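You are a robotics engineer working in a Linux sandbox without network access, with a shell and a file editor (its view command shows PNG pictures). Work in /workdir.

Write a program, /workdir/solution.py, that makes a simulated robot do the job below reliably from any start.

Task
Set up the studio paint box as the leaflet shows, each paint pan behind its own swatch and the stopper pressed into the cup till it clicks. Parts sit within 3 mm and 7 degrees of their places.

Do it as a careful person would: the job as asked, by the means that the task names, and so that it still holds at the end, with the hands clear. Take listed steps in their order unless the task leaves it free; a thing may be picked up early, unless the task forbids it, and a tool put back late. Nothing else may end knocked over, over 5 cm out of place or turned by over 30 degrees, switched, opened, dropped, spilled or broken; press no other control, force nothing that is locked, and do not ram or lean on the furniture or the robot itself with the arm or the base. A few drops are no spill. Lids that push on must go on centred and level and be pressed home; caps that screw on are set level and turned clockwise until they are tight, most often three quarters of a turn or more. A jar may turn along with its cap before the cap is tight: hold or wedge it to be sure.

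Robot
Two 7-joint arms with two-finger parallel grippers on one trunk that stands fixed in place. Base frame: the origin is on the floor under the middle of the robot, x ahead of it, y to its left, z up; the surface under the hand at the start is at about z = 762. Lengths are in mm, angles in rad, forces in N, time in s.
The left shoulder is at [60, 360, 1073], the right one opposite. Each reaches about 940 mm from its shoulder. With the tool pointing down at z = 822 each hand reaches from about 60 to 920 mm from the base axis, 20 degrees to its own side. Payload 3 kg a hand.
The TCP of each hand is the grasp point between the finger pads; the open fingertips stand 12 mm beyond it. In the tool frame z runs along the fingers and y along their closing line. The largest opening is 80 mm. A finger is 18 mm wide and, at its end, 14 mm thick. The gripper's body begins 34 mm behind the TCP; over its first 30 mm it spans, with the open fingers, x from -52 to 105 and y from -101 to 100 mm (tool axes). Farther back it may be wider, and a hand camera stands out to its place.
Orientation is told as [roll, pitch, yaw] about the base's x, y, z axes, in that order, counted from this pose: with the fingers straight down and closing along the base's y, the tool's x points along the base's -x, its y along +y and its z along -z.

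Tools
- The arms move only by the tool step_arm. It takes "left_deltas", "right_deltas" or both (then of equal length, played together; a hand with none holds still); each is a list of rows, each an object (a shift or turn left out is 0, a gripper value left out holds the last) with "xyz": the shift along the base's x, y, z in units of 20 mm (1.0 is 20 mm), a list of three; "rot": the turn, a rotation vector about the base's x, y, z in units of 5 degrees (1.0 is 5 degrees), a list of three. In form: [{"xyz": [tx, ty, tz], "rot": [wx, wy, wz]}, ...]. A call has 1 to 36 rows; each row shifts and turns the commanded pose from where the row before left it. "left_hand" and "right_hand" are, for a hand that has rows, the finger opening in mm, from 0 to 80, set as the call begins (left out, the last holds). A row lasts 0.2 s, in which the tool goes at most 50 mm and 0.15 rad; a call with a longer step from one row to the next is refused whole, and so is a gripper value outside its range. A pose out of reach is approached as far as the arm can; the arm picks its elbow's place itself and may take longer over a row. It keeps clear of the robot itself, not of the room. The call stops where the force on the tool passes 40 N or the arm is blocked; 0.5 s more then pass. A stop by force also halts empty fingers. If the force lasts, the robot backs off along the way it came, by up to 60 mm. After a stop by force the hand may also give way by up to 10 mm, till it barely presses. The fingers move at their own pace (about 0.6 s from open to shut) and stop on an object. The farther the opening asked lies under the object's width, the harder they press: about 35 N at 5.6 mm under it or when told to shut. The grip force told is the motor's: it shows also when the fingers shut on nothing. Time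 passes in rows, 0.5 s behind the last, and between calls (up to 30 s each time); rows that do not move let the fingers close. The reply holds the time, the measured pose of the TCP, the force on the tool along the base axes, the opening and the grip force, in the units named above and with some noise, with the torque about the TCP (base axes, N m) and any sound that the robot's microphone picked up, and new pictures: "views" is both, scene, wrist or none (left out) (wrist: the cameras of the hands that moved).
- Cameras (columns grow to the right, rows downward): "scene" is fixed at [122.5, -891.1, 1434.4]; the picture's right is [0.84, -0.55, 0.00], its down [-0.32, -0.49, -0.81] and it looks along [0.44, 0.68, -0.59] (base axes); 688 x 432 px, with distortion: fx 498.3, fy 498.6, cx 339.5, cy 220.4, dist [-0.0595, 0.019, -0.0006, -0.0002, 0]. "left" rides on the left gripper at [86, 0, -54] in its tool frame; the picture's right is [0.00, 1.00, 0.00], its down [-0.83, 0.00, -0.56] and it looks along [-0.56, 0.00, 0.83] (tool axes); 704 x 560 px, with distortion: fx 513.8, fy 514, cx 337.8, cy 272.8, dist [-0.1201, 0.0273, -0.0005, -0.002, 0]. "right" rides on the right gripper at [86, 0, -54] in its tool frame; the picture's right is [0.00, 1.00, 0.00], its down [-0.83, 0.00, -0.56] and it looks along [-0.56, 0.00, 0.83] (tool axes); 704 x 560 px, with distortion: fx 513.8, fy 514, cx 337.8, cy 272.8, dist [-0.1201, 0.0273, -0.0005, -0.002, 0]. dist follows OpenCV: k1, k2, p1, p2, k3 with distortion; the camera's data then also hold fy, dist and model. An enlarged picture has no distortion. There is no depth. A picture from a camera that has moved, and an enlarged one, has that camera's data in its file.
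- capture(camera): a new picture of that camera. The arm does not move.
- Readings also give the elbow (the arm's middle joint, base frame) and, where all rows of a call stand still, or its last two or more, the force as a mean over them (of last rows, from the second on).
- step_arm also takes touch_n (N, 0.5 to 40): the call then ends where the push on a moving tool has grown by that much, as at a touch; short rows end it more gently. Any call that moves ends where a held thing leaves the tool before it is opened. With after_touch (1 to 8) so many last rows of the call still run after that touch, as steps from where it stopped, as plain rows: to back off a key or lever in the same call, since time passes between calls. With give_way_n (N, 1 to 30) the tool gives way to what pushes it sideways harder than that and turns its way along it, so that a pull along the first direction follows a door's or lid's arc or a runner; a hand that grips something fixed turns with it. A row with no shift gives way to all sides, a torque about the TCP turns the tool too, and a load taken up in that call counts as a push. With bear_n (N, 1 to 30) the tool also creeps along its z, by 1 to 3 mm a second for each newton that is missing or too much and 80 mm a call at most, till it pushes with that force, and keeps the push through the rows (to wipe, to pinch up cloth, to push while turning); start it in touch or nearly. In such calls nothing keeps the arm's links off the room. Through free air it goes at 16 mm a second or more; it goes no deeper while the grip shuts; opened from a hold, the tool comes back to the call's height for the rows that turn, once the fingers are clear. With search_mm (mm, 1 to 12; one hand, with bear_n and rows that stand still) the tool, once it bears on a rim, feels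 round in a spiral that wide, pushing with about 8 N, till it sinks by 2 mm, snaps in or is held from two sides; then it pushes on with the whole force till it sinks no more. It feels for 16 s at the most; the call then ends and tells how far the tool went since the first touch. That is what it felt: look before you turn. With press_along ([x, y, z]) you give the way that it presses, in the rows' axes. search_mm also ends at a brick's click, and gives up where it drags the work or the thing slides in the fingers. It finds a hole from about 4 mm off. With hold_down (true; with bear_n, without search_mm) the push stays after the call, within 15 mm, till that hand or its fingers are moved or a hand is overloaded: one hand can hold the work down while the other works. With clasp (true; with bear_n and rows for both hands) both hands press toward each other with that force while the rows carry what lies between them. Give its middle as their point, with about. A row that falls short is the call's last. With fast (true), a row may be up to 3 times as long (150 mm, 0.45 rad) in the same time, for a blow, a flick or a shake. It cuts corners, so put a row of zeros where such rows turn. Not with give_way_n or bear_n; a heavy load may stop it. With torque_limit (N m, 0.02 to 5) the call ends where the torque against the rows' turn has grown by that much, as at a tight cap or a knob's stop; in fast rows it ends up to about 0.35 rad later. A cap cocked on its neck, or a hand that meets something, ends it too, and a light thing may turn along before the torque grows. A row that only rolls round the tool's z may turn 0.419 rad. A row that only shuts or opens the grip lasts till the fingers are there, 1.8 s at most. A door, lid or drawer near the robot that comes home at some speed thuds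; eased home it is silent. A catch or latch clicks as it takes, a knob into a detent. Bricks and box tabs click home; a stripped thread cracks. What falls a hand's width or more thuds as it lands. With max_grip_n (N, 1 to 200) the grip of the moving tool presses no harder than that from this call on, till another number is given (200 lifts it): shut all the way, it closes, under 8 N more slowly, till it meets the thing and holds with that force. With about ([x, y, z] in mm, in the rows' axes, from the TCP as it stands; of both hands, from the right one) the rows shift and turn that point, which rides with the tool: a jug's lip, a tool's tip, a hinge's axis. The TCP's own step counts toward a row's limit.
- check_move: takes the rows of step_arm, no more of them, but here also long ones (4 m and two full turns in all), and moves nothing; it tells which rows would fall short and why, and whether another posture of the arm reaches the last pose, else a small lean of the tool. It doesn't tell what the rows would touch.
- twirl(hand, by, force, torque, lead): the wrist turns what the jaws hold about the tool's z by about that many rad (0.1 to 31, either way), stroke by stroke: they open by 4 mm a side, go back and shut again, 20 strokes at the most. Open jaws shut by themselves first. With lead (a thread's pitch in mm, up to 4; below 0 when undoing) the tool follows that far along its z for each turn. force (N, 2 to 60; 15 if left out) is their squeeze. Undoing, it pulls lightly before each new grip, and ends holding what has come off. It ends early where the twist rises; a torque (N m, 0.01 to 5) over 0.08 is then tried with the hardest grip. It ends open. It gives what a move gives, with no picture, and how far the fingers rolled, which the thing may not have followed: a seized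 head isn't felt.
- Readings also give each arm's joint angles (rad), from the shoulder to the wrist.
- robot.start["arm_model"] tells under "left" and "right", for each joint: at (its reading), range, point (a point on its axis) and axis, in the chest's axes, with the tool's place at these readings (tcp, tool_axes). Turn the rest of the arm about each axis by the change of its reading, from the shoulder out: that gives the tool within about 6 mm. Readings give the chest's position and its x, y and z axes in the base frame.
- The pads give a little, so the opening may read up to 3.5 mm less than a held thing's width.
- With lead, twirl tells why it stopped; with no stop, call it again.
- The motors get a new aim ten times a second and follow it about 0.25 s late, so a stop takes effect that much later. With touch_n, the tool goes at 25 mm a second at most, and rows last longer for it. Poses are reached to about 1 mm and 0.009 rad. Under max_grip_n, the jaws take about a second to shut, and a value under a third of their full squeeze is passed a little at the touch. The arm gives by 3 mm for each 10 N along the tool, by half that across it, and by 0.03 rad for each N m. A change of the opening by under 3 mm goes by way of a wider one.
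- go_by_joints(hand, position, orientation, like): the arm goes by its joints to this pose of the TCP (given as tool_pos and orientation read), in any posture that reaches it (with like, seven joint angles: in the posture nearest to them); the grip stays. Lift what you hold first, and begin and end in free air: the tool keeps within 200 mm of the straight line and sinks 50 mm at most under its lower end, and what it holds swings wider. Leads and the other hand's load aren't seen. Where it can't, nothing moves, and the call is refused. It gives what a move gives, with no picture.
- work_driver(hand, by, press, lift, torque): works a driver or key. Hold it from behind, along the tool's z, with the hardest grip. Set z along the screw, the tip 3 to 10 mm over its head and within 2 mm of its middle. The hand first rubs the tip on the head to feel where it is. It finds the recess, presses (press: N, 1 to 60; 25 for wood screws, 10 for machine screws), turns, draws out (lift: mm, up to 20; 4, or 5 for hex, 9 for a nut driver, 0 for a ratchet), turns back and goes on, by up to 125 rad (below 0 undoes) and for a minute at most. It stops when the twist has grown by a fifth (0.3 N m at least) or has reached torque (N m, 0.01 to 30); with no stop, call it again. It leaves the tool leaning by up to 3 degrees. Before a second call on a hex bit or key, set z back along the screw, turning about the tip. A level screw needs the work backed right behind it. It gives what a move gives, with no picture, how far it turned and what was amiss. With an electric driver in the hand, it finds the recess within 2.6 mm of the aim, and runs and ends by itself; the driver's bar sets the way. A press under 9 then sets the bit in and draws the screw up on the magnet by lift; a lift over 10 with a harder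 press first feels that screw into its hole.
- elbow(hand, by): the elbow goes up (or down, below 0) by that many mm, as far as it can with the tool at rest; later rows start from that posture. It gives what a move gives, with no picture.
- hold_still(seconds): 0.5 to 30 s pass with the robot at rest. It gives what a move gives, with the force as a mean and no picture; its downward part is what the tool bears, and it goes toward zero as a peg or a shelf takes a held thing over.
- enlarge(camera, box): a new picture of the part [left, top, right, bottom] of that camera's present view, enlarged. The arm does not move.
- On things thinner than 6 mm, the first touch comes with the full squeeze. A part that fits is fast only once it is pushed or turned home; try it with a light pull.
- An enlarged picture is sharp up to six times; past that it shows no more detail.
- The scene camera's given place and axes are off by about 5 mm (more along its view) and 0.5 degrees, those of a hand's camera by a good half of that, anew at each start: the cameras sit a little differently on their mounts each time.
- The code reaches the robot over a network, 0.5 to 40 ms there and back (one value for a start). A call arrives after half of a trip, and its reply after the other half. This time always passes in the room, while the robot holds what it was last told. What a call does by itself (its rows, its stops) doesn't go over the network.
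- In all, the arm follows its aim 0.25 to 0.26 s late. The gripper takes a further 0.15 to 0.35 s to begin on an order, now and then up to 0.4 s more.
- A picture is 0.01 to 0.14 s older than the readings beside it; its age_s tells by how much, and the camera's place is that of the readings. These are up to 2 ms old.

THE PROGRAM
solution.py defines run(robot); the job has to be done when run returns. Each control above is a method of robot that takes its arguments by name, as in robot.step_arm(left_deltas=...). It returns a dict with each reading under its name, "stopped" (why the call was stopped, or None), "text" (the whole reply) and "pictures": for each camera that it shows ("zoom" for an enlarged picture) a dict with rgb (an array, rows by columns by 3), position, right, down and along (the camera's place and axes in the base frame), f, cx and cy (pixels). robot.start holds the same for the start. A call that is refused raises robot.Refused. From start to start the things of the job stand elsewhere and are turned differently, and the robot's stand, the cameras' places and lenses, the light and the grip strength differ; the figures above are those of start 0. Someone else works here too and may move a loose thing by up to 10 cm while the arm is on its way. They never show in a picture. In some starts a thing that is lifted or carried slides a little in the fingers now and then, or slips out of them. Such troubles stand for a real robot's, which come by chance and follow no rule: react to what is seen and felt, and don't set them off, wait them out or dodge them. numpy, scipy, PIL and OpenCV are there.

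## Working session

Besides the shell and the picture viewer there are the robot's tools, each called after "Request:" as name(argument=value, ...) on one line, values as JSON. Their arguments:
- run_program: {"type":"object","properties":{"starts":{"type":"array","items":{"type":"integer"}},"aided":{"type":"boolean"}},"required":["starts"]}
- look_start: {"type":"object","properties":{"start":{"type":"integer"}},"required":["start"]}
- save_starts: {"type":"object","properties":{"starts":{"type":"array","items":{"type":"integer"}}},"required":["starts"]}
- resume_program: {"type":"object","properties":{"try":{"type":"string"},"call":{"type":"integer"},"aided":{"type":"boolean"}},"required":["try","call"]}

Start 0 reads:
time: 0.0
left_tool_pos: [623.9, 229.0, 1032.9]
left_orientation: [-0.001, 0.0, 0.0]
left_contact_force: [0.0, -0.4, 0.0]
left_torque: [-0.03, 0.01, -0.03]
left_gripper_width: 80.1
left_finger_force: 0.1
left_joint angles: [0.134, 0.129, 0.096, 2.007, -0.014, 1.005, 0.239]
left_elbow: [182.1, 334.2, 1374.2]
right_tool_pos: [531.6, -235.9, 1072.8]
right_orientation: [0.0, 0.0, 0.0]
right_contact_force: [0.3, -0.8, -0.2]
right_torque: [0.0, -0.02, 0.01]
right_gripper_width: 79.9
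right_finger_force: 0.0
right_joint angles: [0.161, -0.18, 0.093, 2.267, 0.019, 1.052, 0.243]
right_elbow: [82.9, -348.6, 1400.3]
chest position: [0.2, -0.1, 1073.1]
chest axes: [[1.0, 0.0, 0.0], [0.0, 1.0, 0.0], [0.0, 0.0, 1.0]]
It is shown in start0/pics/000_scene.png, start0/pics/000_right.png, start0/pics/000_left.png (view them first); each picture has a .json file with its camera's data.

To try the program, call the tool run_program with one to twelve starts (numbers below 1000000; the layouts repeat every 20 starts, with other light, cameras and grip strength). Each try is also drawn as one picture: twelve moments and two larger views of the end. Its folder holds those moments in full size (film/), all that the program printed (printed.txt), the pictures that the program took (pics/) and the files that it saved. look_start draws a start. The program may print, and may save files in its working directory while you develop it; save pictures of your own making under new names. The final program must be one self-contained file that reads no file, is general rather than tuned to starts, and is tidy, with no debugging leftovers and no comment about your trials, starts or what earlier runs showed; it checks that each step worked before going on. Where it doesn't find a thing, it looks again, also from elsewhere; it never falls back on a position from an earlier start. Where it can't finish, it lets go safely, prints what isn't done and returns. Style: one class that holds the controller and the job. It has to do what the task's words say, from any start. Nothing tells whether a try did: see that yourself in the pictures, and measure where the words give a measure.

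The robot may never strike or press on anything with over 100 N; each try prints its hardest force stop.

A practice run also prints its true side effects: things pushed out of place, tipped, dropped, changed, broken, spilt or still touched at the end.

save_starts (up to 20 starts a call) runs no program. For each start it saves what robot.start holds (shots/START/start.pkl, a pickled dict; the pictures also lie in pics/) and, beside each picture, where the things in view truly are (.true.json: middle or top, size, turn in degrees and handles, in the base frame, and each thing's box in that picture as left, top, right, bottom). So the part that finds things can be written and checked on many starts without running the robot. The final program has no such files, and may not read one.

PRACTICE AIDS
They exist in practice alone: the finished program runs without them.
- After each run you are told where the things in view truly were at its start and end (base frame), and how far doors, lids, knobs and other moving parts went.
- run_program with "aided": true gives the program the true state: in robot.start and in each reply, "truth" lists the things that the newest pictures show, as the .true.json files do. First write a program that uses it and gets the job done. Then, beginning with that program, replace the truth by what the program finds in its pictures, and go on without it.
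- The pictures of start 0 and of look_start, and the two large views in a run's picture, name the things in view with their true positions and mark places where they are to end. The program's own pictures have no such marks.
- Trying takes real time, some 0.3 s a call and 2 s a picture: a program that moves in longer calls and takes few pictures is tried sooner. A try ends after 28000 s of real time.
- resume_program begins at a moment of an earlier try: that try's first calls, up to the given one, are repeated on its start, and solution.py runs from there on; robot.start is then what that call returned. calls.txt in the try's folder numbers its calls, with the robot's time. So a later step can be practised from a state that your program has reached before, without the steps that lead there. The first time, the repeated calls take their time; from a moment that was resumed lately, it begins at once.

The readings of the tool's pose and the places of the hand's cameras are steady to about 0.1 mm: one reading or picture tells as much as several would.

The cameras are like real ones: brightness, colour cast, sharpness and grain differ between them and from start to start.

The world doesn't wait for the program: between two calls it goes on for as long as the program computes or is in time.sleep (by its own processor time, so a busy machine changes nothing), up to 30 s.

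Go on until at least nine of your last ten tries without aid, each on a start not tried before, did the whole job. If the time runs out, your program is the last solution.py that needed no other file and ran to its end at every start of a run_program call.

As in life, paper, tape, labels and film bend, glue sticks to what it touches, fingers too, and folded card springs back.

```bash
cd /workdir; ls -laR . | head -50; cat start0/pics/*.json; nproc; free -g; python3 -c "import cv2, scipy, numpy; print(cv2.__version__, scipy.__version__, numpy.__version__)"
```

```text
.:
total 16
drwxr-xr-x  4 agent agent 4096 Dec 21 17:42 .
drwxr-xr-x 22 root  root  4096 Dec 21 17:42 ..
drwxr-xr-x  2 agent agent 4096 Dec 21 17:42 pics
drwxr-xr-x  3 agent agent 4096 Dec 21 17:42 start0

./pics:
total 8
drwxr-xr-x 2 agent agent 4096 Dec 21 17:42 .
drwxr-xr-x 4 agent agent 4096 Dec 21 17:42 ..

./start0:
total 12
drwxr-xr-x 3 agent agent 4096 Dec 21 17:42 .
drwxr-xr-x 4 agent agent 4096 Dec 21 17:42 ..
drwxr-xr-x 2 agent agent 4096 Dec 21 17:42 pics

./start0/pics:
total 1436
drwxr-xr-x 2 agent agent   4096 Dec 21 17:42 .
drwxr-xr-x 3 agent agent   4096 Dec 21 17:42 ..
-rw-r--r-- 1 agent agent    271 Jan  1  1970 000_left.json
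-rw-r--r-- 1 agent agent 470312 Jan  1  1970 000_left.png
-rw-r--r-- 1 agent agent    275 Jan  1  1970 000_right.json
-rw-r--r-- 1 agent agent 539505 Jan  1  1970 000_right.png
-rw-r--r-- 1 agent agent    275 Jan  1  1970 000_scene.json
-rw-r--r-- 1 agent agent 434386 Jan  1  1970 000_scene.png
{"position": [537.7, 228.6, 1087.1], "right": [-0.0, 1.0, -0.0013], "down": [0.8275, 0.0008, 0.5614], "along": [0.5614, -0.0011, -0.8275], "f": 513.8, "cx": 337.8, "cy": 272.8, "fy": 514.0, "dist": [-0.1201, 0.0273, -0.0005, -0.002, 0], "model": "radial", "age_s": 0.094}{"position": [444.4, -234.9, 1128.3], "right": [-0.0004, 1.0, -0.0011], "down": [0.8273, 0.0009, 0.5618], "along": [0.5618, -0.0006, -0.8273], "f": 513.8, "cx": 337.8, "cy": 272.8, "fy": 514.0, "dist": [-0.1201, 0.0273, -0.0005, -0.002, 0], "model": "radial", "age_s": 0.109}{"position": [122.5, -891.1, 1434.4], "right": [0.836, -0.5488, 0.0], "down": [-0.3223, -0.4909, -0.8094], "along": [0.4442, 0.6766, -0.5872], "f": 498.3, "cx": 339.5, "cy": 220.4, "fy": 498.6, "dist": [-0.0595, 0.019, -0.0006, -0.0002, 0], "model": "radial", "age_s": 0.094}2
               total        used        free      shared  buff/cache   available
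Mem:               3           0           3           0           0           3
Swap:              0           0           0
4.12.0 1.16.1 2.3.5
```

View /workdir/start0/pics/000_scene.png

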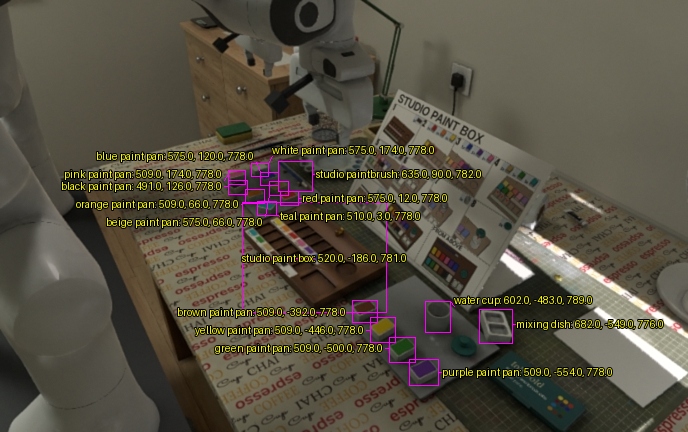

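View /workdir/start0/pics/000_right.png

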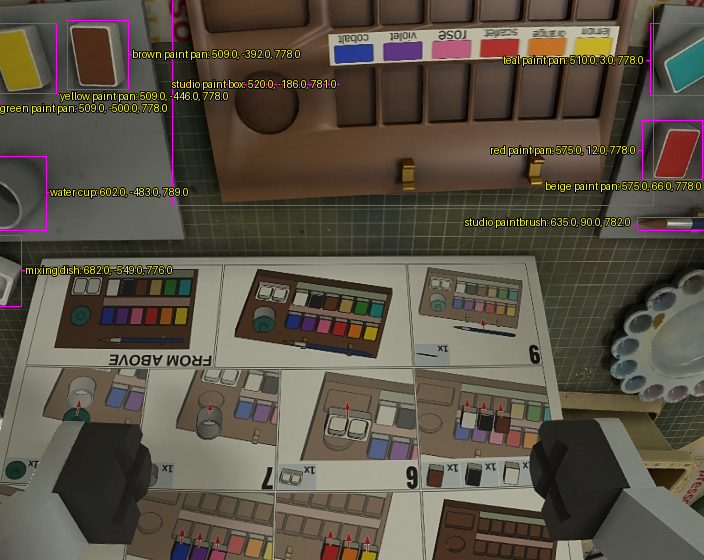

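View /workdir/start0/pics/000_left.png

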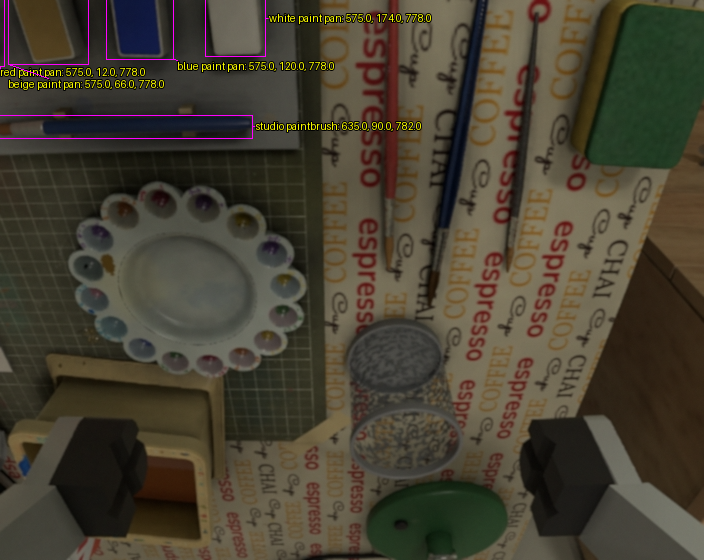

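Request:
save_starts(starts=[0,1,2,3,4,5,6,7,8,9,10,11,12,13,14,15,16,17,18,19])

```text
shots/0: start.pkl, pics/000_scene.true.json, pics/000_right.true.json, pics/000_left.true.json
shots/1: start.pkl, pics/000_scene.true.json, pics/000_right.true.json, pics/000_left.true.json
shots/2: start.pkl, pics/000_scene.true.json, pics/000_right.true.json, pics/000_left.true.json
shots/3: start.pkl, pics/000_scene.true.json, pics/000_right.true.json, pics/000_left.true.json
shots/4: start.pkl, pics/000_scene.true.json, pics/000_right.true.json, pics/000_left.true.json
shots/5: start.pkl, pics/000_scene.true.json, pics/000_right.true.json, pics/000_left.true.json
shots/6: start.pkl, pics/000_scene.true.json, pics/000_right.true.json, pics/000_left.true.json
shots/7: start.pkl, pics/000_scene.true.json, pics/000_right.true.json, pics/000_left.true.json
shots/8: start.pkl, pics/000_scene.true.json, pics/000_right.true.json, pics/000_left.true.json
shots/9: start.pkl, pics/000_scene.true.json, pics/000_right.true.json, pics/000_left.true.json
shots/10: start.pkl, pics/000_scene.true.json, pics/000_right.true.json, pics/000_left.true.json
shots/11: start.pkl, pics/000_scene.true.json, pics/000_right.true.json, pics/000_left.true.json
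shots/12: start.pkl, pics/000_scene.true.json, pics/000_right.true.json, pics/000_left.true.json
shots/13: start.pkl, pics/000_scene.true.json, pics/000_right.true.json, pics/000_left.true.json
shots/14: start.pkl, pics/000_scene.true.json, pics/000_right.true.json, pics/000_left.true.json
shots/15: start.pkl, pics/000_scene.true.json, pics/000_right.true.json, pics/000_left.true.json
shots/16: start.pkl, pics/000_scene.true.json, pics/000_right.true.json, pics/000_left.true.json
shots/17: start.pkl, pics/000_scene.true.json, pics/000_right.true.json, pics/000_left.true.json
shots/18: start.pkl, pics/000_scene.true.json, pics/000_right.true.json, pics/000_left.true.json
shots/19: start.pkl, pics/000_scene.true.json, pics/000_right.true.json, pics/000_left.true.json
```

```bash
cd /workdir; ls -R shots/0; python3 -c "
import pickle,json
s=pickle.load(open('shots/0/start.pkl','rb'))
for k,v in s.items():
    if k=='pictures':
        for c,p in v.items(): print(c,{a:(b if a!='rgb' else b.shape) for a,b in p.items()})
    else: print(k,':',v)
"; cat shots/0/pics/000_scene.true.json
```

```text
shots/0:
pics
start.pkl

shots/0/pics:
000_left.json
000_left.png
000_left.true.json
000_right.json
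000_right.png
000_right.true.json
000_scene.json
000_scene.png
000_scene.true.json
stopped : None
text : time: 0.0
left_tool_pos: [623.9, 229.0, 1032.9]
left_orientation: [-0.001, 0.0, 0.0]
left_contact_force: [0.0, -0.4, 0.0]
left_torque: [-0.03, 0.01, -0.03]
left_gripper_width: 80.1
left_finger_force: 0.1
left_joint angles: [0.134, 0.129, 0.096, 2.007, -0.014, 1.005, 0.239]
left_elbow: [182.1, 334.2, 1374.2]
right_tool_pos: [531.6, -235.9, 1072.8]
right_orientation: [0.0, 0.0, 0.0]
right_contact_force: [0.3, -0.8, -0.2]
right_torque: [0.0, -0.02, 0.01]
right_gripper_width: 79.9
right_finger_force: 0.0
right_joint angles: [0.161, -0.18, 0.093, 2.267, 0.019, 1.052, 0.243]
right_elbow: [82.9, -348.6, 1400.3]
chest position: [0.2, -0.1, 1073.1]
chest axes: [[1.0, 0.0, 0.0], [0.0, 1.0, 0.0], [0.0, 0.0, 1.0]]
time : 0.0
left_tool_pos : [623.9, 229.0, 1032.9]
left_orientation : [-0.001, 0.0, 0.0]
left_contact_force : [0.0, -0.4, 0.0]
left_torque : [-0.03, 0.01, -0.03]
left_gripper_width : 80.1
left_finger_force : 0.1
left_joint angles : [0.134, 0.129, 0.096, 2.007, -0.014, 1.005, 0.239]
left_elbow : [182.1, 334.2, 1374.2]
right_tool_pos : [531.6, -235.9, 1072.8]
right_orientation : [0.0, 0.0, 0.0]
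right_contact_force : [0.3, -0.8, -0.2]
right_torque : [0.0, -0.02, 0.01]
right_gripper_width : 79.9
right_finger_force : 0.0
right_joint angles : [0.161, -0.18, 0.093, 2.267, 0.019, 1.052, 0.243]
right_elbow : [82.9, -348.6, 1400.3]
chest position : [0.2, -0.1, 1073.1]
chest axes : [[1.0, 0.0, 0.0], [0.0, 1.0, 0.0], [0.0, 0.0, 1.0]]
scene {'position': array([ 122.5, -891.1, 1434.4]), 'right': array([ 0.836 , -0.5488,  0.    ]), 'down': array([-0.3223, -0.4909, -0.8094]), 'along': array([ 0.4442,  0.6766, -0.5872]), 'f': 498.3, 'cx': 339.5, 'cy': 220.4, 'fy': 498.6, 'dist': array([-0.0595,  0.019 , -0.0006, -0.0002,  0.    ]), 'model': 'radial', 'age_s': 0.094, 'rgb': (432, 688, 3)}
right {'position': array([ 444.4, -234.9, 1128.3]), 'right': array([-4.0e-04,  1.0e+00, -1.1e-03]), 'down': array([0.8273, 0.0009, 0.5618]), 'along': array([ 5.618e-01, -6.000e-04, -8.273e-01]), 'f': 513.8, 'cx': 337.8, 'cy': 272.8, 'fy': 514.0, 'dist': array([-0.1201,  0.0273, -0.0005, -0.002 ,  0.    ]), 'model': 'radial', 'age_s': 0.109, 'rgb': (560, 704, 3)}
left {'position': array([ 537.7,  228.6, 1087.1]), 'right': array([-0.    ,  1.    , -0.0013]), 'down': array([8.275e-01, 8.000e-04, 5.614e-01]), 'along': array([ 0.5614, -0.0011, -0.8275]), 'f': 513.8, 'cx': 337.8, 'cy': 272.8, 'fy': 514.0, 'dist': array([-0.1201,  0.0273, -0.0005, -0.002 ,  0.    ]), 'model': 'radial', 'age_s': 0.094, 'rgb': (560, 704, 3)}
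arm_model : {'left': {'at': [0.13526, 0.12898, 0.09617, 2.00748, -0.01449, 1.00583, 0.23841], 'range': [[-2.86234, 2.86234], [-1.72788, 1.72788], [-2.86234, 2.86234], [0.10472, 3.03687], [-2.86234, 2.86234], [-0.57596, 3.12414], [-3.64774, 2.07694]], 'point': [[60.0, 360.0, 0.0], [60.0, 360.0, 0.0], [100.3, 354.5, 313.4], [179.9, 335.7, 302.8], [538.3, 249.8, 166.9], [538.3, 249.8, 166.9], [623.8, 229.1, 59.9]], 'axis': [[0.0, 0.0, -1.0], [0.1348, 0.9909, 0.0], [-0.1275, 0.0173, -0.9917], [0.2285, 0.9735, -0.0124], [-0.8207, 0.1995, 0.5354], [0.2361, 0.9717, -0.0001], [0.0001, 0.0, 1.0]], 'slides': [False, False, False, False, False, False, False], 'tcp': [623.8, 229.1, -40.1], 'tool_axes': [[-1.0, 0.0, 0.0001], [0.0, 1.0, 0.0], [-0.0001, 0.0, -1.0]]}, 'right': {'at': [0.16144, -0.17925, 0.09233, 2.26788, 0.01902, 1.05208, 0.24278], 'range': [[-2.86234, 2.86234], [-1.72788, 1.72788], [-2.86234, 2.86234], [0.10472, 3.03687], [-2.86234, 2.86234], [-0.57596, 3.12414], [-3.64774, 2.07694]], 'point': [[60.0, -360.0, 0.0], [60.0, -360.0, 0.0], [4.4, -369.1, 310.9], [83.0, -348.5, 325.6], [446.0, -257.0, 206.9], [446.0, -257.0, 206.9], [531.4, -235.8, 99.9]], 'axis': [[0.0, 0.0, 1.0], [-0.1607, 0.987, 0.0], [-0.1759, -0.0286, 0.984], [-0.2496, 0.9682, -0.0164], [0.843, 0.2089, -0.4957], [-0.2405, 0.9706, 0.0], [0.0001, 0.0, -1.0]], 'slides': [False, False, False, False, False, False, False], 'tcp': [531.4, -235.8, -0.1], 'tool_axes': [[-1.0, -0.0001, 0.0], [-0.0001, 1.0, 0.0], [0.0001, 0.0, -1.0]]}}
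{"time_s": 0.0, "things": [{"name": "studio paint box", "centre": [520.0, -186.0, 781.0], "size": [280.0, 176.0, 39.0], "yaw": -87.0, "tilt": 1, "foot_top_z": [759.0, 802.0], "box": [242, 202, 386, 312]}, {"name": "yellow paint pan", "centre": [509.0, -446.0, 778.0], "size": [26.0, 38.0, 17.0], "yaw": -87.0, "tilt": 0, "foot_top_z": [770.0, 787.0], "box": [370, 317, 395, 342]}, {"name": "orange paint pan", "centre": [509.0, 66.0, 778.0], "size": [26.0, 38.0, 17.0], "yaw": -92.0, "tilt": 0, "foot_top_z": [770.0, 787.0], "box": [245, 189, 264, 203]}, {"name": "red paint pan", "centre": [575.0, 12.0, 778.0], "size": [26.0, 38.0, 17.0], "yaw": -90.0, "tilt": 0, "foot_top_z": [770.0, 787.0], "box": [280, 191, 298, 205]}, {"name": "pink paint pan", "centre": [509.0, 174.0, 778.0], "size": [26.0, 38.0, 17.0], "yaw": -95.0, "tilt": 0, "foot_top_z": [770.0, 787.0], "box": [228, 170, 245, 184]}, {"name": "purple paint pan", "centre": [509.0, -554.0, 778.0], "size": [26.0, 38.0, 17.0], "yaw": -95.0, "tilt": 0, "foot_top_z": [770.0, 787.0], "box": [409, 359, 438, 385]}, {"name": "blue paint pan", "centre": [575.0, 120.0, 778.0], "size": [26.0, 38.0, 17.0], "yaw": -93.0, "tilt": 0, "foot_top_z": [770.0, 787.0], "box": [260, 172, 278, 185]}, {"name": "teal paint pan", "centre": [510.0, 3.0, 778.0], "size": [26.0, 38.0, 17.0], "yaw": 36.0, "tilt": 0, "foot_top_z": [770.0, 787.0], "box": [257, 201, 276, 215]}, {"name": "green paint pan", "centre": [509.0, -500.0, 778.0], "size": [26.0, 38.0, 17.0], "yaw": -91.0, "tilt": 0, "foot_top_z": [770.0, 787.0], "box": [389, 337, 415, 362]}, {"name": "beige paint pan", "centre": [575.0, 66.0, 778.0], "size": [26.0, 38.0, 17.0], "yaw": -86.0, "tilt": 0, "foot_top_z": [770.0, 787.0], "box": [269, 181, 288, 195]}, {"name": "brown paint pan", "centre":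 [509.0, -392.0, 778.0], "size": [26.0, 38.0, 17.0], "yaw": -94.0, "tilt": 0, "foot_top_z": [770.0, 787.0], "box": [352, 300, 377, 322]}, {"name": "black paint pan", "centre": [491.0, 126.0, 778.0], "size": [26.0, 38.0, 17.0], "yaw": 102.0, "tilt": 0, "foot_top_z": [770.0, 787.0], "box": [228, 180, 247, 194]}, {"name": "white paint pan", "centre": [575.0, 174.0, 778.0], "size": [26.0, 38.0, 17.0], "yaw": -89.0, "tilt": 0, "foot_top_z": [770.0, 787.0], "box": [251, 163, 268, 176]}, {"name": "mixing dish", "centre": [682.0, -549.0, 776.0], "size": [64.0, 42.0, 18.0], "yaw": -125.0, "tilt": 8, "foot_top_z": [762.0, 789.0], "box": [479, 309, 512, 343]}, {"name": "water cup", "centre": [602.0, -483.0, 789.0], "size": [42.0, 42.0, 38.0], "yaw": -90.0, "tilt": 0, "foot_top_z": [770.0, 808.0], "box": [425, 301, 450, 332]}, {"name": "studio paintbrush", "centre": [635.0, 90.0, 782.0], "size": [9.0, 9.0, 176.0], "yaw": -180.0, "tilt": 90, "foot_top_z": [777.0, 788.0], "box": [278, 161, 312, 191]}]}
```

```bash
cd /workdir; mkdir -p dev/out; python3 -c "
import pickle,json,numpy as np,cv2
ims=[]
for i in range(20):
    s=pickle.load(open(f'shots/{i}/start.pkl','rb'))
    im=s['pictures']['scene']['rgb'].copy()
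    cv2.putText(im,str(i),(10,30),0,1,(255,255,0),2)
    ims.append(im)
    print(i,s['left_tool_pos'],s['right_tool_pos'],s['left_orientation'],s['right_orientation'],s['pictures']['scene']['position'],s['pictures']['scene']['f'],s['pictures']['right']['f'],im.shape,s['pictures']['right']['rgb'].shape, s['chest position'])
for k in range(4):
    a=ims[k*6:k*6+6]
    while len(a)<6:a.append(np.zeros_like(ims[0]))
    a=[cv2.resize(x,(688,432)) for x in a]
    g=np.vstack([np.hstack(a[j*2:j*2+2]) for j in range(3)])
    cv2.imwrite(f'dev/out/scenes{k}.png',g[...,::-1])
"
python3 -c "
import json
for i in range(20):
    d={}
    for c in ['scene','left','right']:
        for t in json.load(open(f'/workdir/shots/{i}/pics/000_{c}.true.json'))['things']:
            d[t['name']]=t
    print('---',i)
    for n,t in d.items(): print('  ',n,t['centre'],t['size'],t['yaw'],t['tilt'],t['foot_top_z'],{k:v for k,v in t.items() if k not in ('name','centre','size','yaw','tilt','foot_top_z','box')} or '')
" > dev/out/truth.txt; head -120 dev/out/truth.txt
```

```text
0 [623.9, 229.0, 1032.9] [531.6, -235.9, 1072.8] [-0.001, 0.0, 0.0] [0.0, 0.0, 0.0] [ 122.5 -891.1 1434.4] 498.3 513.8 (432, 688, 3) (560, 704, 3) [0.2, -0.1, 1073.1]
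1 [540.4, 252.1, 1022.8] [538.0, -290.0, 1031.3] [0.0, 0.0, 0.0] [0.0, 0.0, 0.0] [ 236.2 -221.2 1840.7] 549.4 513.8 (432, 688, 3) (560, 704, 3) [0.1, -0.1, 1073.1]
2 [503.3, 220.5, 1031.0] [628.5, -168.4, 1075.3] [0.0, 0.0, 0.0] [0.0, 0.0, 0.0] [-164.5 -923.5 1585.1] 549.4 513.8 (432, 688, 3) (560, 704, 3) [-0.1, -0.0, 1073.1]
3 [552.5, 248.1, 1032.8] [537.2, -163.9, 1049.4] [0.0, 0.0, 0.0] [0.0, 0.0, 0.0] [ 329.3 -255.7 1855. ] 549.4 513.8 (432, 688, 3) (560, 704, 3) [-0.2, -0.0, 1073.1]
4 [608.0, 181.7, 1075.3] [501.3, -270.1, 1024.0] [0.0, 0.0, 0.0] [0.0, 0.0, 0.0] [ 391.3 -350.  1809.3] 549.4 513.8 (432, 688, 3) (560, 704, 3) [-0.0, 0.1, 1073.0]
5 [551.6, 262.3, 1110.2] [494.9, -144.5, 1046.1] [0.0, 0.0, 0.0] [0.0, 0.0, 0.0] [ 377.7 -704.5 1648.4] 474.9 513.8 (432, 688, 3) (560, 704, 3) [-0.0, -0.0, 1072.9]
6 [631.3, 293.6, 1076.8] [590.3, -299.5, 1033.1] [0.0, 0.0, 0.0] [0.0, 0.0, 0.0] [ 148.3 -681.8 1615.1] 549.4 513.8 (432, 688, 3) (560, 704, 3) [-0.0, -0.0, 1073.0]
7 [564.9, 208.6, 1035.1] [599.2, -311.4, 1078.2] [0.0, 0.0, 0.0] [0.0, 0.0, 0.0] [ 416.2 -346.2 1804.6] 504.8 513.8 (432, 688, 3) (560, 704, 3) [-0.1, 0.0, 1073.0]
8 [533.1, 221.6, 1109.7] [476.5, -281.4, 1101.4] [0.0, 0.0, 0.0] [0.0, 0.0, 0.0] [ 258.2 -884.1 1436.7] 496.3 513.8 (432, 688, 3) (560, 704, 3) [0.0, 0.0, 1073.0]
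9 [505.9, 166.3, 1082.1] [563.3, -211.4, 1047.0] [0.0, 0.0, 0.0] [0.0, 0.0, 0.0] [  87.8 -751.  1457.7] 487.8 513.8 (432, 688, 3) (560, 704, 3) [0.0, 0.0, 1073.0]
10 [560.3, 252.3, 1112.4] [487.5, -192.8, 1025.4] [0.0, 0.0, 0.0] [0.0, 0.0, 0.0] [ 265.9 -839.  1496.1] 468.9 513.8 (432, 688, 3) (560, 704, 3) [0.0, -0.1, 1073.0]
11 [588.8, 237.9, 1082.2] [580.3, -221.7, 1018.9] [0.0, -0.001, 0.0] [0.0, 0.0, 0.0] [ 214.4 -838.5 1509.9] 546.5 513.8 (432, 688, 3) (560, 704, 3) [0.0, 0.1, 1073.0]
12 [564.3, 139.9, 1054.6] [477.7, -209.4, 1072.3] [0.0, 0.0, 0.0] [0.0, 0.0, 0.0] [  80.6 -207.8 2098.1] 549.4 513.8 (432, 688, 3) (560, 704, 3) [0.0, 0.1, 1073.1]
13 [614.6, 158.3, 1034.5] [580.8, -285.2, 1063.6] [0.0, 0.0, 0.0] [0.0, 0.0, 0.0] [ 154.5 -110.3 2121.3] 549.4 513.8 (432, 688, 3) (560, 704, 3) [-0.0, -0.0, 1073.2]
14 [524.7, 246.6, 1072.9] [592.4, -206.4, 1032.3] [0.0, 0.0, 0.0] [0.0, 0.0, 0.0] [ 156.1 -705.7 1524.1] 549.4 513.8 (432, 688, 3) (560, 704, 3) [-0.1, 0.1, 1073.1]
15 [566.2, 289.3, 1075.4] [601.1, -227.8, 1090.2] [0.0, 0.0, 0.0] [0.0, 0.0, 0.0] [ 161.3 -758.5 1554. ] 439.2 513.8 (432, 688, 3) (560, 704, 3) [0.1, -0.1, 1073.1]
16 [561.2, 297.3, 1108.0] [493.2, -166.4, 1069.2] [0.0, 0.0, 0.0] [0.0, 0.0, 0.0] [ 129.5 -685.9 1550.2] 528.3 513.8 (432, 688, 3) (560, 704, 3) [-0.2, 0.2, 1073.1]
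17 [495.8, 209.8, 1098.3] [584.9, -218.2, 1096.7] [0.0, 0.0, 0.0] [0.0, 0.0, 0.0] [ 358.7 -147.  1814.8] 549.4 513.8 (432, 688, 3) (560, 704, 3) [0.2, -0.2, 1073.1]
18 [520.2, 211.1, 1113.0] [471.4, -204.6, 1067.9] [0.0, 0.0, 0.0] [0.0, 0.0, 0.0] [ 208.  -376.4 2144.1] 549.4 513.8 (432, 688, 3) (560, 704, 3) [-0.1, 0.0, 1073.1]
19 [603.4, 278.1, 1051.9] [640.6, -248.6, 1108.4] [0.0, 0.0, 0.0] [0.0, 0.0, 0.0] [ 112.5 -652.4 1500.1] 529.1 513.8 (432, 688, 3) (560, 704, 3) [0.1, 0.1, 1072.8]
--- 0
   studio paint box [520.0, -186.0, 781.0] [280.0, 176.0, 39.0] -87.0 1 [759.0, 802.0] 
   yellow paint pan [509.0, -446.0, 778.0] [26.0, 38.0, 17.0] -87.0 0 [770.0, 787.0] 
   orange paint pan [509.0, 66.0, 778.0] [26.0, 38.0, 17.0] -92.0 0 [770.0, 787.0] 
   red paint pan [575.0, 12.0, 778.0] [26.0, 38.0, 17.0] -90.0 0 [770.0, 787.0] 
   pink paint pan [509.0, 174.0, 778.0] [26.0, 38.0, 17.0] -95.0 0 [770.0, 787.0] 
   purple paint pan [509.0, -554.0, 778.0] [26.0, 38.0, 17.0] -95.0 0 [770.0, 787.0] 
   blue paint pan [575.0, 120.0, 778.0] [26.0, 38.0, 17.0] -93.0 0 [770.0, 787.0] 
   teal paint pan [510.0, 3.0, 778.0] [26.0, 38.0, 17.0] 36.0 0 [770.0, 787.0] 
   green paint pan [509.0, -500.0, 778.0] [26.0, 38.0, 17.0] -91.0 0 [770.0, 787.0] 
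   beige paint pan [575.0, 66.0, 778.0] [26.0, 38.0, 17.0] -86.0 0 [770.0, 787.0] 
   brown paint pan [509.0, -392.0, 778.0] [26.0, 38.0, 17.0] -94.0 0 [770.0, 787.0] 
   black paint pan [491.0, 126.0, 778.0] [26.0, 38.0, 17.0] 102.0 0 [770.0, 787.0] 
   white paint pan [575.0, 174.0, 778.0] [26.0, 38.0, 17.0] -89.0 0 [770.0, 787.0] 
   mixing dish [682.0, -549.0, 776.0] [64.0, 42.0, 18.0] -125.0 8 [762.0, 789.0] 
   water cup [602.0, -483.0, 789.0] [42.0, 42.0, 38.0] -90.0 0 [770.0, 808.0] 
   studio paintbrush [635.0, 90.0, 782.0] [9.0, 9.0, 176.0] -180.0 90 [777.0, 788.0] 
--- 1
   studio paint box [619.0, -246.0, 781.0] [280.0, 176.0, 39.0] -90.0 0 [762.0, 801.0] 
   yellow paint pan [540.0, -501.0, 778.0] [26.0, 38.0, 17.0] 133.0 0 [770.0, 787.0] 
   orange paint pan [559.0, 16.0, 778.0] [26.0, 38.0, 17.0] -92.0 0 [770.0, 787.0] 
   red paint pan [625.0, -38.0, 778.0] [26.0, 38.0, 17.0] -90.0 0 [770.0, 787.0] 
   pink paint pan [559.0, 124.0, 778.0] [26.0, 38.0, 17.0] -95.0 0 [770.0, 787.0] 
   purple paint pan [548.0, -598.0, 778.0] [26.0, 38.0, 17.0] 9.0 0 [770.0, 787.0] 
   blue paint pan [625.0, 70.0, 778.0] [26.0, 38.0, 17.0] -93.0 0 [770.0, 787.0] 
   teal paint pan [559.0, -38.0, 778.0] [26.0, 38.0, 17.0] -85.0 0 [770.0, 787.0] 
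   green paint pan [559.0, -550.0, 778.0] [26.0, 38.0, 17.0] -91.0 0 [770.0, 787.0] 
   beige paint pan [625.0, 16.0, 778.0] [26.0, 38.0, 17.0] -86.0 0 [770.0, 787.0] 
   brown paint pan [559.0, -442.0, 778.0] [26.0, 38.0, 17.0] -94.0 0 [770.0, 787.0] 
   black paint pan [559.0, 70.0, 778.0] [26.0, 38.0, 17.0] -88.0 0 [770.0, 787.0] 
   white paint pan [622.0, 141.0, 778.0] [26.0, 38.0, 17.0] -77.0 0 [770.0, 787.0] 
   mixing dish [662.0, -447.0, 779.0] [64.0, 42.0, 18.0] 57.0 0 [770.0, 788.0] 
   water cup [652.0, -533.0, 789.0] [42.0, 42.0, 38.0] -90.0 0 [770.0, 808.0] 
   studio paintbrush [685.0, 40.0, 782.0] [9.0, 9.0, 176.0] 180.0 90 [777.0, 788.0] 
--- 2
   studio paint box [608.0, -131.0, 781.0] [280.0, 176.0, 39.0] -89.0 0 [762.0, 801.0] 
   yellow paint pan [559.0, -396.0, 778.0] [26.0, 38.0, 17.0] -87.0 0 [770.0, 787.0] 
   orange paint pan [559.0, 116.0, 778.0] [26.0, 38.0, 17.0] -92.0 0 [770.0, 787.0] 
   red paint pan [625.0, 62.0, 778.0] [26.0, 38.0, 17.0] -90.0 0 [770.0, 787.0] 
   pink paint pan [559.0, 224.0, 778.0] [26.0, 38.0, 17.0] -95.0 0 [770.0, 787.0] 
   purple paint pan [559.0, -504.0, 778.0] [26.0, 38.0, 17.0] -95.0 0 [770.0, 787.0] 
   blue paint pan [625.0, 170.0, 778.0] [26.0, 38.0, 17.0] -93.0 0 [770.0, 787.0] 
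   teal paint pan [559.0, 62.0, 778.0] [26.0, 38.0, 17.0] -85.0 0 [770.0, 787.0] 
   green paint pan [559.0, -450.0, 778.0] [26.0, 38.0, 17.0] -91.0 0 [770.0, 787.0] 
   beige paint pan [625.0, 116.0, 778.0] [26.0, 38.0, 17.0] -86.0 0 [770.0, 787.0] 
   brown paint pan [559.0, -342.0, 778.0] [26.0, 38.0, 17.0] -94.0 0 [770.0, 787.0] 
   black paint pan [559.0, 170.0, 778.0] [26.0, 38.0, 17.0] -88.0 0 [770.0, 787.0] 
   white paint pan [625.0, 224.0, 778.0] [26.0, 38.0, 17.0] -89.0 0 [770.0, 787.0] 
   mixing dish [655.0, -367.0, 779.0] [64.0, 42.0, 18.0] -177.0 0 [770.0, 788.0] 
   water cup [652.0, -433.0, 789.0] [42.0, 42.0, 38.0] -90.0 0 [770.0, 808.0] 
   studio paintbrush [685.0, 140.0, 782.0] [9.0, 9.0, 176.0] 180.0 90 [777.0, 788.0] 
--- 3
   studio paint box [635.0, -189.0, 781.0] [280.0, 176.0, 39.0] -90.0 1 [759.0, 802.0] 
   yellow paint pan [609.0, -446.0, 778.0] [26.0, 38.0, 17.0] -87.0 0 [770.0, 787.0] 
   orange paint pan [609.0, 66.0, 778.0] [26.0, 38.0, 17.0] -92.0 0 [770.0, 787.0] 
   red paint pan [675.0, 12.0, 778.0] [26.0, 38.0, 17.0] -90.0 0 [770.0, 787.0] 
   pink paint pan [609.0, 174.0, 778.0] [26.0, 38.0, 17.0] -95.0 0 [770.0, 787.0] 
   purple paint pan [627.0, -548.0, 778.0] [26.0, 38.0, 17.0] -128.0 0 [770.0, 787.0] 
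   blue paint pan [675.0, 120.0, 778.0] [26.0, 38.0, 17.0] -93.0 0 [770.0, 787.0] 
   teal paint pan [609.0, 12.0, 778.0] [26.0, 38.0, 17.0] -85.0 0 [770.0, 787.0] 
   green paint pan [609.0, -500.0, 778.0] [26.0, 38.0, 17.0] -91.0 0 [770.0, 787.0] 
   beige paint pan [675.0, 66.0, 778.0] [26.0, 38.0, 17.0] -86.0 0 [770.0, 787.0] 
   brown paint pan [609.0, -392.0, 778.0] [26.0, 38.0, 17.0] -94.0 0 [770.0, 787.0] 
   black paint pan [609.0, 120.0, 778.0] [26.0, 38.0, 17.0] -88.0 0 [770.0, 787.0] 
   white paint pan [675.0, 174.0, 778.0] [26.0, 38.0, 17.0] -89.0 0 [770.0, 787.0] 
   mixing dish [843.0, -560.0, 771.0] [64.0, 42.0, 18.0] -94.0 0 [762.0, 780.0] 
   water cup [702.0, -483.0, 789.0] [42.0, 42.0, 38.0] -90.0 0 [770.0, 808.0] 
   studio paintbrush [735.0, 90.0, 782.0] [9.0, 9.0, 176.0] 180.0 90 [777.0, 788.0] 
--- 4
   studio paint box [701.0, -238.0, 781.0] [280.0, 176.0, 39.0] -92.0 0 [762.0, 801.0] 
   yellow paint pan [659.0, -496.0, 778.0] [26.0, 38.0, 17.0] -87.0 0 [770.0, 787.0] 
   orange paint pan [659.0, 16.0, 778.0] [26.0, 38.0, 17.0] -92.0 0 [770.0, 787.0] 
   red paint pan [725.0, -38.0, 778.0] [26.0, 38.0, 17.0] -90.0 0 [770.0, 787.0] 
   pink paint pan [659.0, 124.0, 778.0] [26.0, 38.0, 17.0] -95.0 0 [770.0, 787.0] 
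   purple paint pan [659.0, -604.0, 778.0] [26.0, 38.0, 17.0] -95.0 0 [770.0, 787.0] 
   blue paint pan [719.0, 58.0, 778.0] [26.0, 38.0, 17.0] 96.0 0 [770.0, 787.0] 
   teal paint pan [659.0, -38.0, 778.0] [26.0, 38.0, 17.0] -85.0 0 [770.0, 787.0] 
   green paint pan [659.0, -550.0, 778.0] [26.0, 38.0, 17.0] -91.0 0 [770.0, 787.0] 
   beige paint pan [725.0, 16.0, 778.0] [26.0, 38.0, 17.0] -86.0 0 [770.0, 787.0] 
   brown paint pan [666.0, -427.0, 778.0] [26.0, 38.0, 17.0] 38.0 0 [770.0, 787.0] 
   black paint pan [659.0, 70.0, 778.0] [26.0, 38.0, 17.0] -88.0 0 [770.0, 787.0] 
   white paint pan [725.0, 124.0, 778.0] [26.0, 38.0, 17.0] -89.0 0 [770.0, 787.0] 
   mixing dish [775.0, -429.0, 779.0] [64.0, 42.0, 18.0] 1.0 0 [770.0, 788.0] 
   water cup [752.0, -533.0, 789.0] [42.0, 42.0, 38.0] -90.0 0 [770.0, 808.0] 
   studio paintbrush [785.0, 40.0, 782.0] [9.0, 9.0, 176.0] 180.0 90 [777.0, 788.0] 
--- 5
   studio paint box [751.0, -186.0, 781.0] [280.0, 176.0, 39.0] -91.0 0 [762.0, 801.0] 
   yellow paint pan [709.0, -446.0, 778.0] [26.0, 38.0, 17.0] -87.0 0 [770.0, 787.0] 
   orange paint pan [709.0, 66.0, 778.0] [26.0, 38.0, 17.0] -92.0 0 [770.0, 787.0] 
   red paint pan [775.0, 12.0, 778.0] [26.0, 38.0, 17.0] -90.0 0 [770.0, 787.0] 
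   pink paint pan [709.0, 174.0, 778.0] [26.0, 38.0, 17.0] -95.0 0 [770.0, 787.0] 
   purple paint pan [709.0, -554.0, 778.0] [26.0, 38.0, 17.0] -95.0 0 [770.0, 787.0] 
   blue paint pan [775.0, 120.0, 778.0] [26.0, 38.0, 17.0] -93.0 0 [770.0, 787.0] 
   teal paint pan [709.0, 12.0, 778.0] [26.0, 38.0, 17.0] -85.0 0 [770.0, 787.0] 
   green paint pan [709.0, -500.0, 778.0] [26.0, 38.0, 17.0] -91.0 0 [770.0, 787.0] 
   beige paint pan [775.0, 66.0, 778.0] [26.0, 38.0, 17.0] -86.0 0 [770.0, 787.0] 
   brown paint pan [709.0, -392.0, 778.0] [26.0, 38.0, 17.0] -94.0 0 [770.0, 787.0] 
   black paint pan [709.0, 120.0, 778.0] [26.0, 38.0, 17.0] -88.0 0 [770.0, 787.0] 
   white paint pan [775.0, 174.0, 778.0] [26.0, 38.0, 17.0] -89.0 0 [770.0, 787.0] 
   mixing dish [807.0, -380.0, 779.0] [64.0, 42.0, 18.0] -37.0 0 [770.0, 788.0] 
   water cup [802.0, -483.0, 789.0] [42.0, 42.0, 38.0] -90.0 0 [770.0, 808.0] 
   studio paintbrush [835.0, 90.0, 782.0] [9.0, 9.0, 176.0] -180.0 90 [777.0, 788.0] 
--- 6
   studio paint box [567.0, -190.0, 781.0] [280.0, 176.0, 39.0] -90.0 0 [762.0, 801.0] 
   yellow paint pan [509.0, -446.0, 778.0] [26.0, 38.0, 17.0] -87.0 0 [770.0, 787.0] 
   orange paint pan [509.0, 66.0, 778.0] [26.0, 38.0, 17.0] -92.0 0 [770.0, 787.0] 
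   red paint pan [575.0, -4.0, 778.0] [26.0, 38.0, 17.0] -118.0 0 [770.0, 787.0] 
   pink paint pan [509.0, 174.0, 778.0] [26.0, 38.0, 17.0] -95.0 0 [770.0, 787.0] 
   purple paint pan [509.0, -554.0, 778.0] [26.0, 38.0, 17.0] -95.0 0 [770.0, 787.0] 
   blue paint pan [575.0, 120.0, 778.0] [26.0, 38.0, 17.0] -93.0 0 [770.0, 787.0] 
   teal paint pan [509.0, 12.0, 778.0] [26.0, 38.0, 17.0] -85.0 0 [770.0, 787.0] 
   green paint pan [516.0, -496.0, 778.0] [26.0, 38.0, 17.0] -41.0 0 [770.0, 787.0] 
   beige paint pan [575.0, 66.0, 778.0] [26.0, 38.0, 17.0] -86.0 0 [770.0, 787.0] 
   brown paint pan [509.0, -392.0, 778.0] [26.0, 38.0, 17.0] -94.0 0 [770.0, 787.0] 
   black paint pan [509.0, 120.0, 778.0] [26.0, 38.0, 17.0] -88.0 0 [770.0, 787.0] 
   white paint pan [575.0, 174.0, 778.0] [26.0, 38.0, 17.0] -89.0 0 [770.0, 787.0] 
   mixing dish [594.0, -383.0, 779.0] [64.0, 42.0, 18.0] 54.0 0 [770.0, 788.0] 
   water cup [622.0, -477.0, 789.0] [42.0, 42.0, 38.0] -12.0 0 [770.0, 808.0] 
   studio paintbrush [635.0, 90.0, 782.0] [9.0, 9.0, 176.0] 180.0 90 [777.0, 788.0] 
--- 7
```

View /workdir/dev/out/scenes0.png

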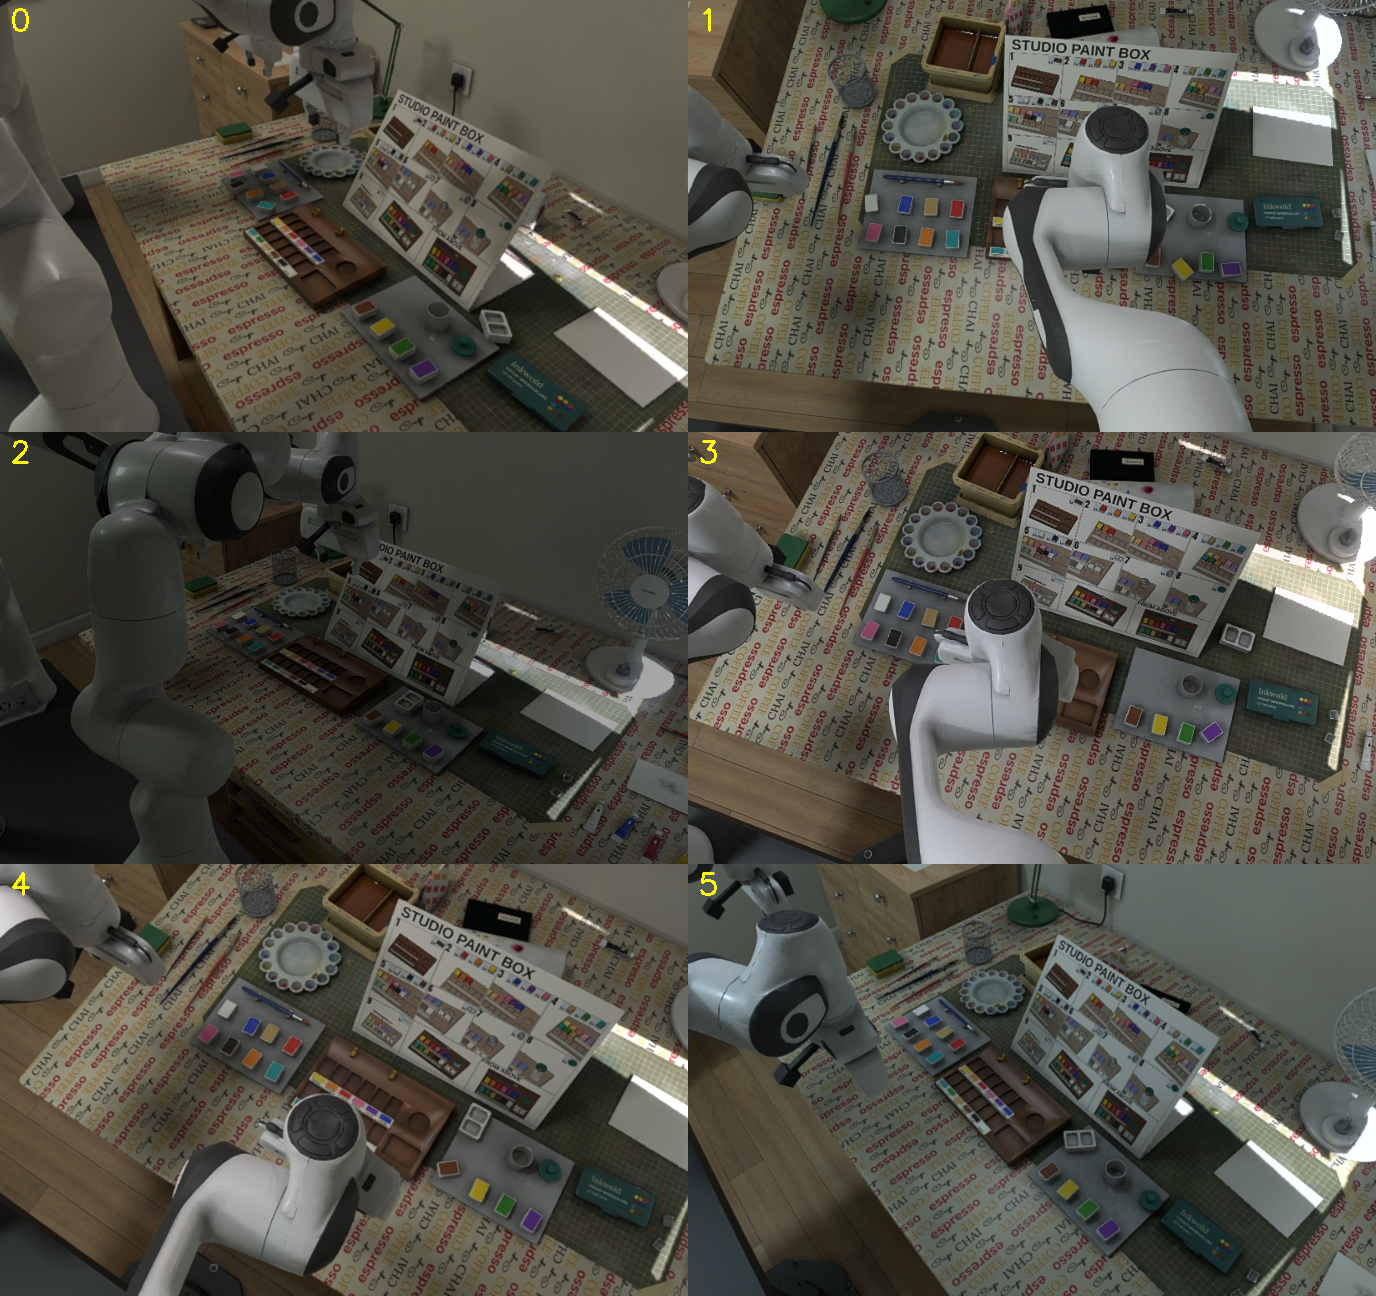

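```bash
cd /workdir; python3 -c "
import json
for i in range(20):
    d={}
    for c in ['scene','left','right']:
        for t in json.load(open(f'/workdir/shots/{i}/pics/000_{c}.true.json'))['things']:
            d[t['name']]=t
    cup=d.get('water cup')
    print('---',i,len(d),'; '.join(f\"{n.replace(' paint pan','').replace('studio ','')} {int(t['centre'][0])},{int(t['centre'][1])},{int(t['centre'][2])} y{int(t['yaw'])}\"+(f\" t{t['tilt']}\" if t['tilt'] not in (0,90) else '') for n,t in d.items() if 'pan' not in n or abs(t['yaw']+90)>6 or t['tilt']))
"
```

```text
--- 0 16 paint box 520,-186,781 y-87 t1; teal 510,3,778 y36; black 491,126,778 y102; mixing dish 682,-549,776 y-125 t8; water cup 602,-483,789 y-90; paintbrush 635,90,782 y-180
--- 1 16 paint box 619,-246,781 y-90; yellow 540,-501,778 y133; purple 548,-598,778 y9; white 622,141,778 y-77; mixing dish 662,-447,779 y57; water cup 652,-533,789 y-90; paintbrush 685,40,782 y180
--- 2 16 paint box 608,-131,781 y-89; mixing dish 655,-367,779 y-177; water cup 652,-433,789 y-90; paintbrush 685,140,782 y180
--- 3 16 paint box 635,-189,781 y-90 t1; purple 627,-548,778 y-128; mixing dish 843,-560,771 y-94; water cup 702,-483,789 y-90; paintbrush 735,90,782 y180
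--- 4 16 paint box 701,-238,781 y-92; blue 719,58,778 y96; brown 666,-427,778 y38; mixing dish 775,-429,779 y1; water cup 752,-533,789 y-90; paintbrush 785,40,782 y180
--- 5 16 paint box 751,-186,781 y-91; mixing dish 807,-380,779 y-37; water cup 802,-483,789 y-90; paintbrush 835,90,782 y-180
--- 6 16 paint box 567,-190,781 y-90; red 575,-4,778 y-118; green 516,-496,778 y-41; mixing dish 594,-383,779 y54; water cup 622,-477,789 y-12; paintbrush 635,90,782 y180
--- 7 16 paint box 714,-201,781 y-89; green 639,-502,778 y172; mixing dish 736,-406,779 y-159; water cup 752,-483,789 y-90; paintbrush 785,90,782 y180
--- 8 16 paint box 663,-235,781 y-92; blue 691,71,778 y-45; green 602,-541,778 y-63; mixing dish 704,-439,779 y-89; water cup 704,-517,789 y-89; paintbrush 735,40,782 y180
--- 9 16 paint box 606,-196,781 y-93; red 643,-5,778 y-176; blue 641,125,778 y128; mixing dish 655,-380,779 y-7; water cup 652,-483,789 y-90; paintbrush 685,90,782 y180
--- 10 16 paint box 708,-236,781 y-94; red 741,-41,778 y-79; teal 670,-52,778 y25; mixing dish 740,-439,779 y-43; water cup 752,-533,789 y-90; paintbrush 785,40,782 y180
--- 11 16 paint box 628,-241,781 y-84 t1; brown 617,-427,778 y93; mixing dish 702,-455,779 y-90; water cup 711,-536,789 y139; paintbrush 735,40,782 y180
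--- 12 16 paint box 589,-251,781 y-88 t1; yellow 579,-498,778 y93; mixing dish 668,-454,779 y81; water cup 652,-533,789 y-90; paintbrush 685,40,782 y180
--- 13 16 paint box 667,-290,781 y-90; teal 596,-82,778 y63; brown 608,-483,778 y5; mixing dish 702,-505,779 y-90; water cup 702,-583,789 y-90; paintbrush 735,-10,782 y-180
--- 14 16 paint box 712,-202,781 y-92; purple 675,-554,778 y-1; mixing dish 840,-556,775 y-22 t7; water cup 752,-483,789 y-90; paintbrush 785,90,782 y180
--- 15 16 paint box 561,-183,781 y-92; white 584,190,778 y42; mixing dish 588,-402,779 y-1; water cup 602,-483,789 y-90; paintbrush 635,90,782 y180
--- 16 16 paint box 560,-146,781 y-89; blue 568,164,778 y175; white 577,238,778 y-176; mixing dish 602,-355,779 y-90; water cup 602,-433,789 y-90; paintbrush 635,140,782 y180
--- 17 16 paint box 627,-197,781 y-91 t1; purple 626,-564,778 y-130; mixing dish 719,-431,779 y-3; water cup 720,-495,789 y1; paintbrush 735,108,782 y180
--- 18 16 paint box 638,-185,781 y-88 t1; green 599,-506,778 y180; mixing dish 700,-383,779 y-145; water cup 702,-483,789 y-90; paintbrush 735,90,782 y180
--- 19 16 paint box 648,-135,781 y-91; beige 687,122,778 y-165; mixing dish 704,-338,779 y-144; water cup 702,-433,789 y-90; paintbrush 735,140,782 y180
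```

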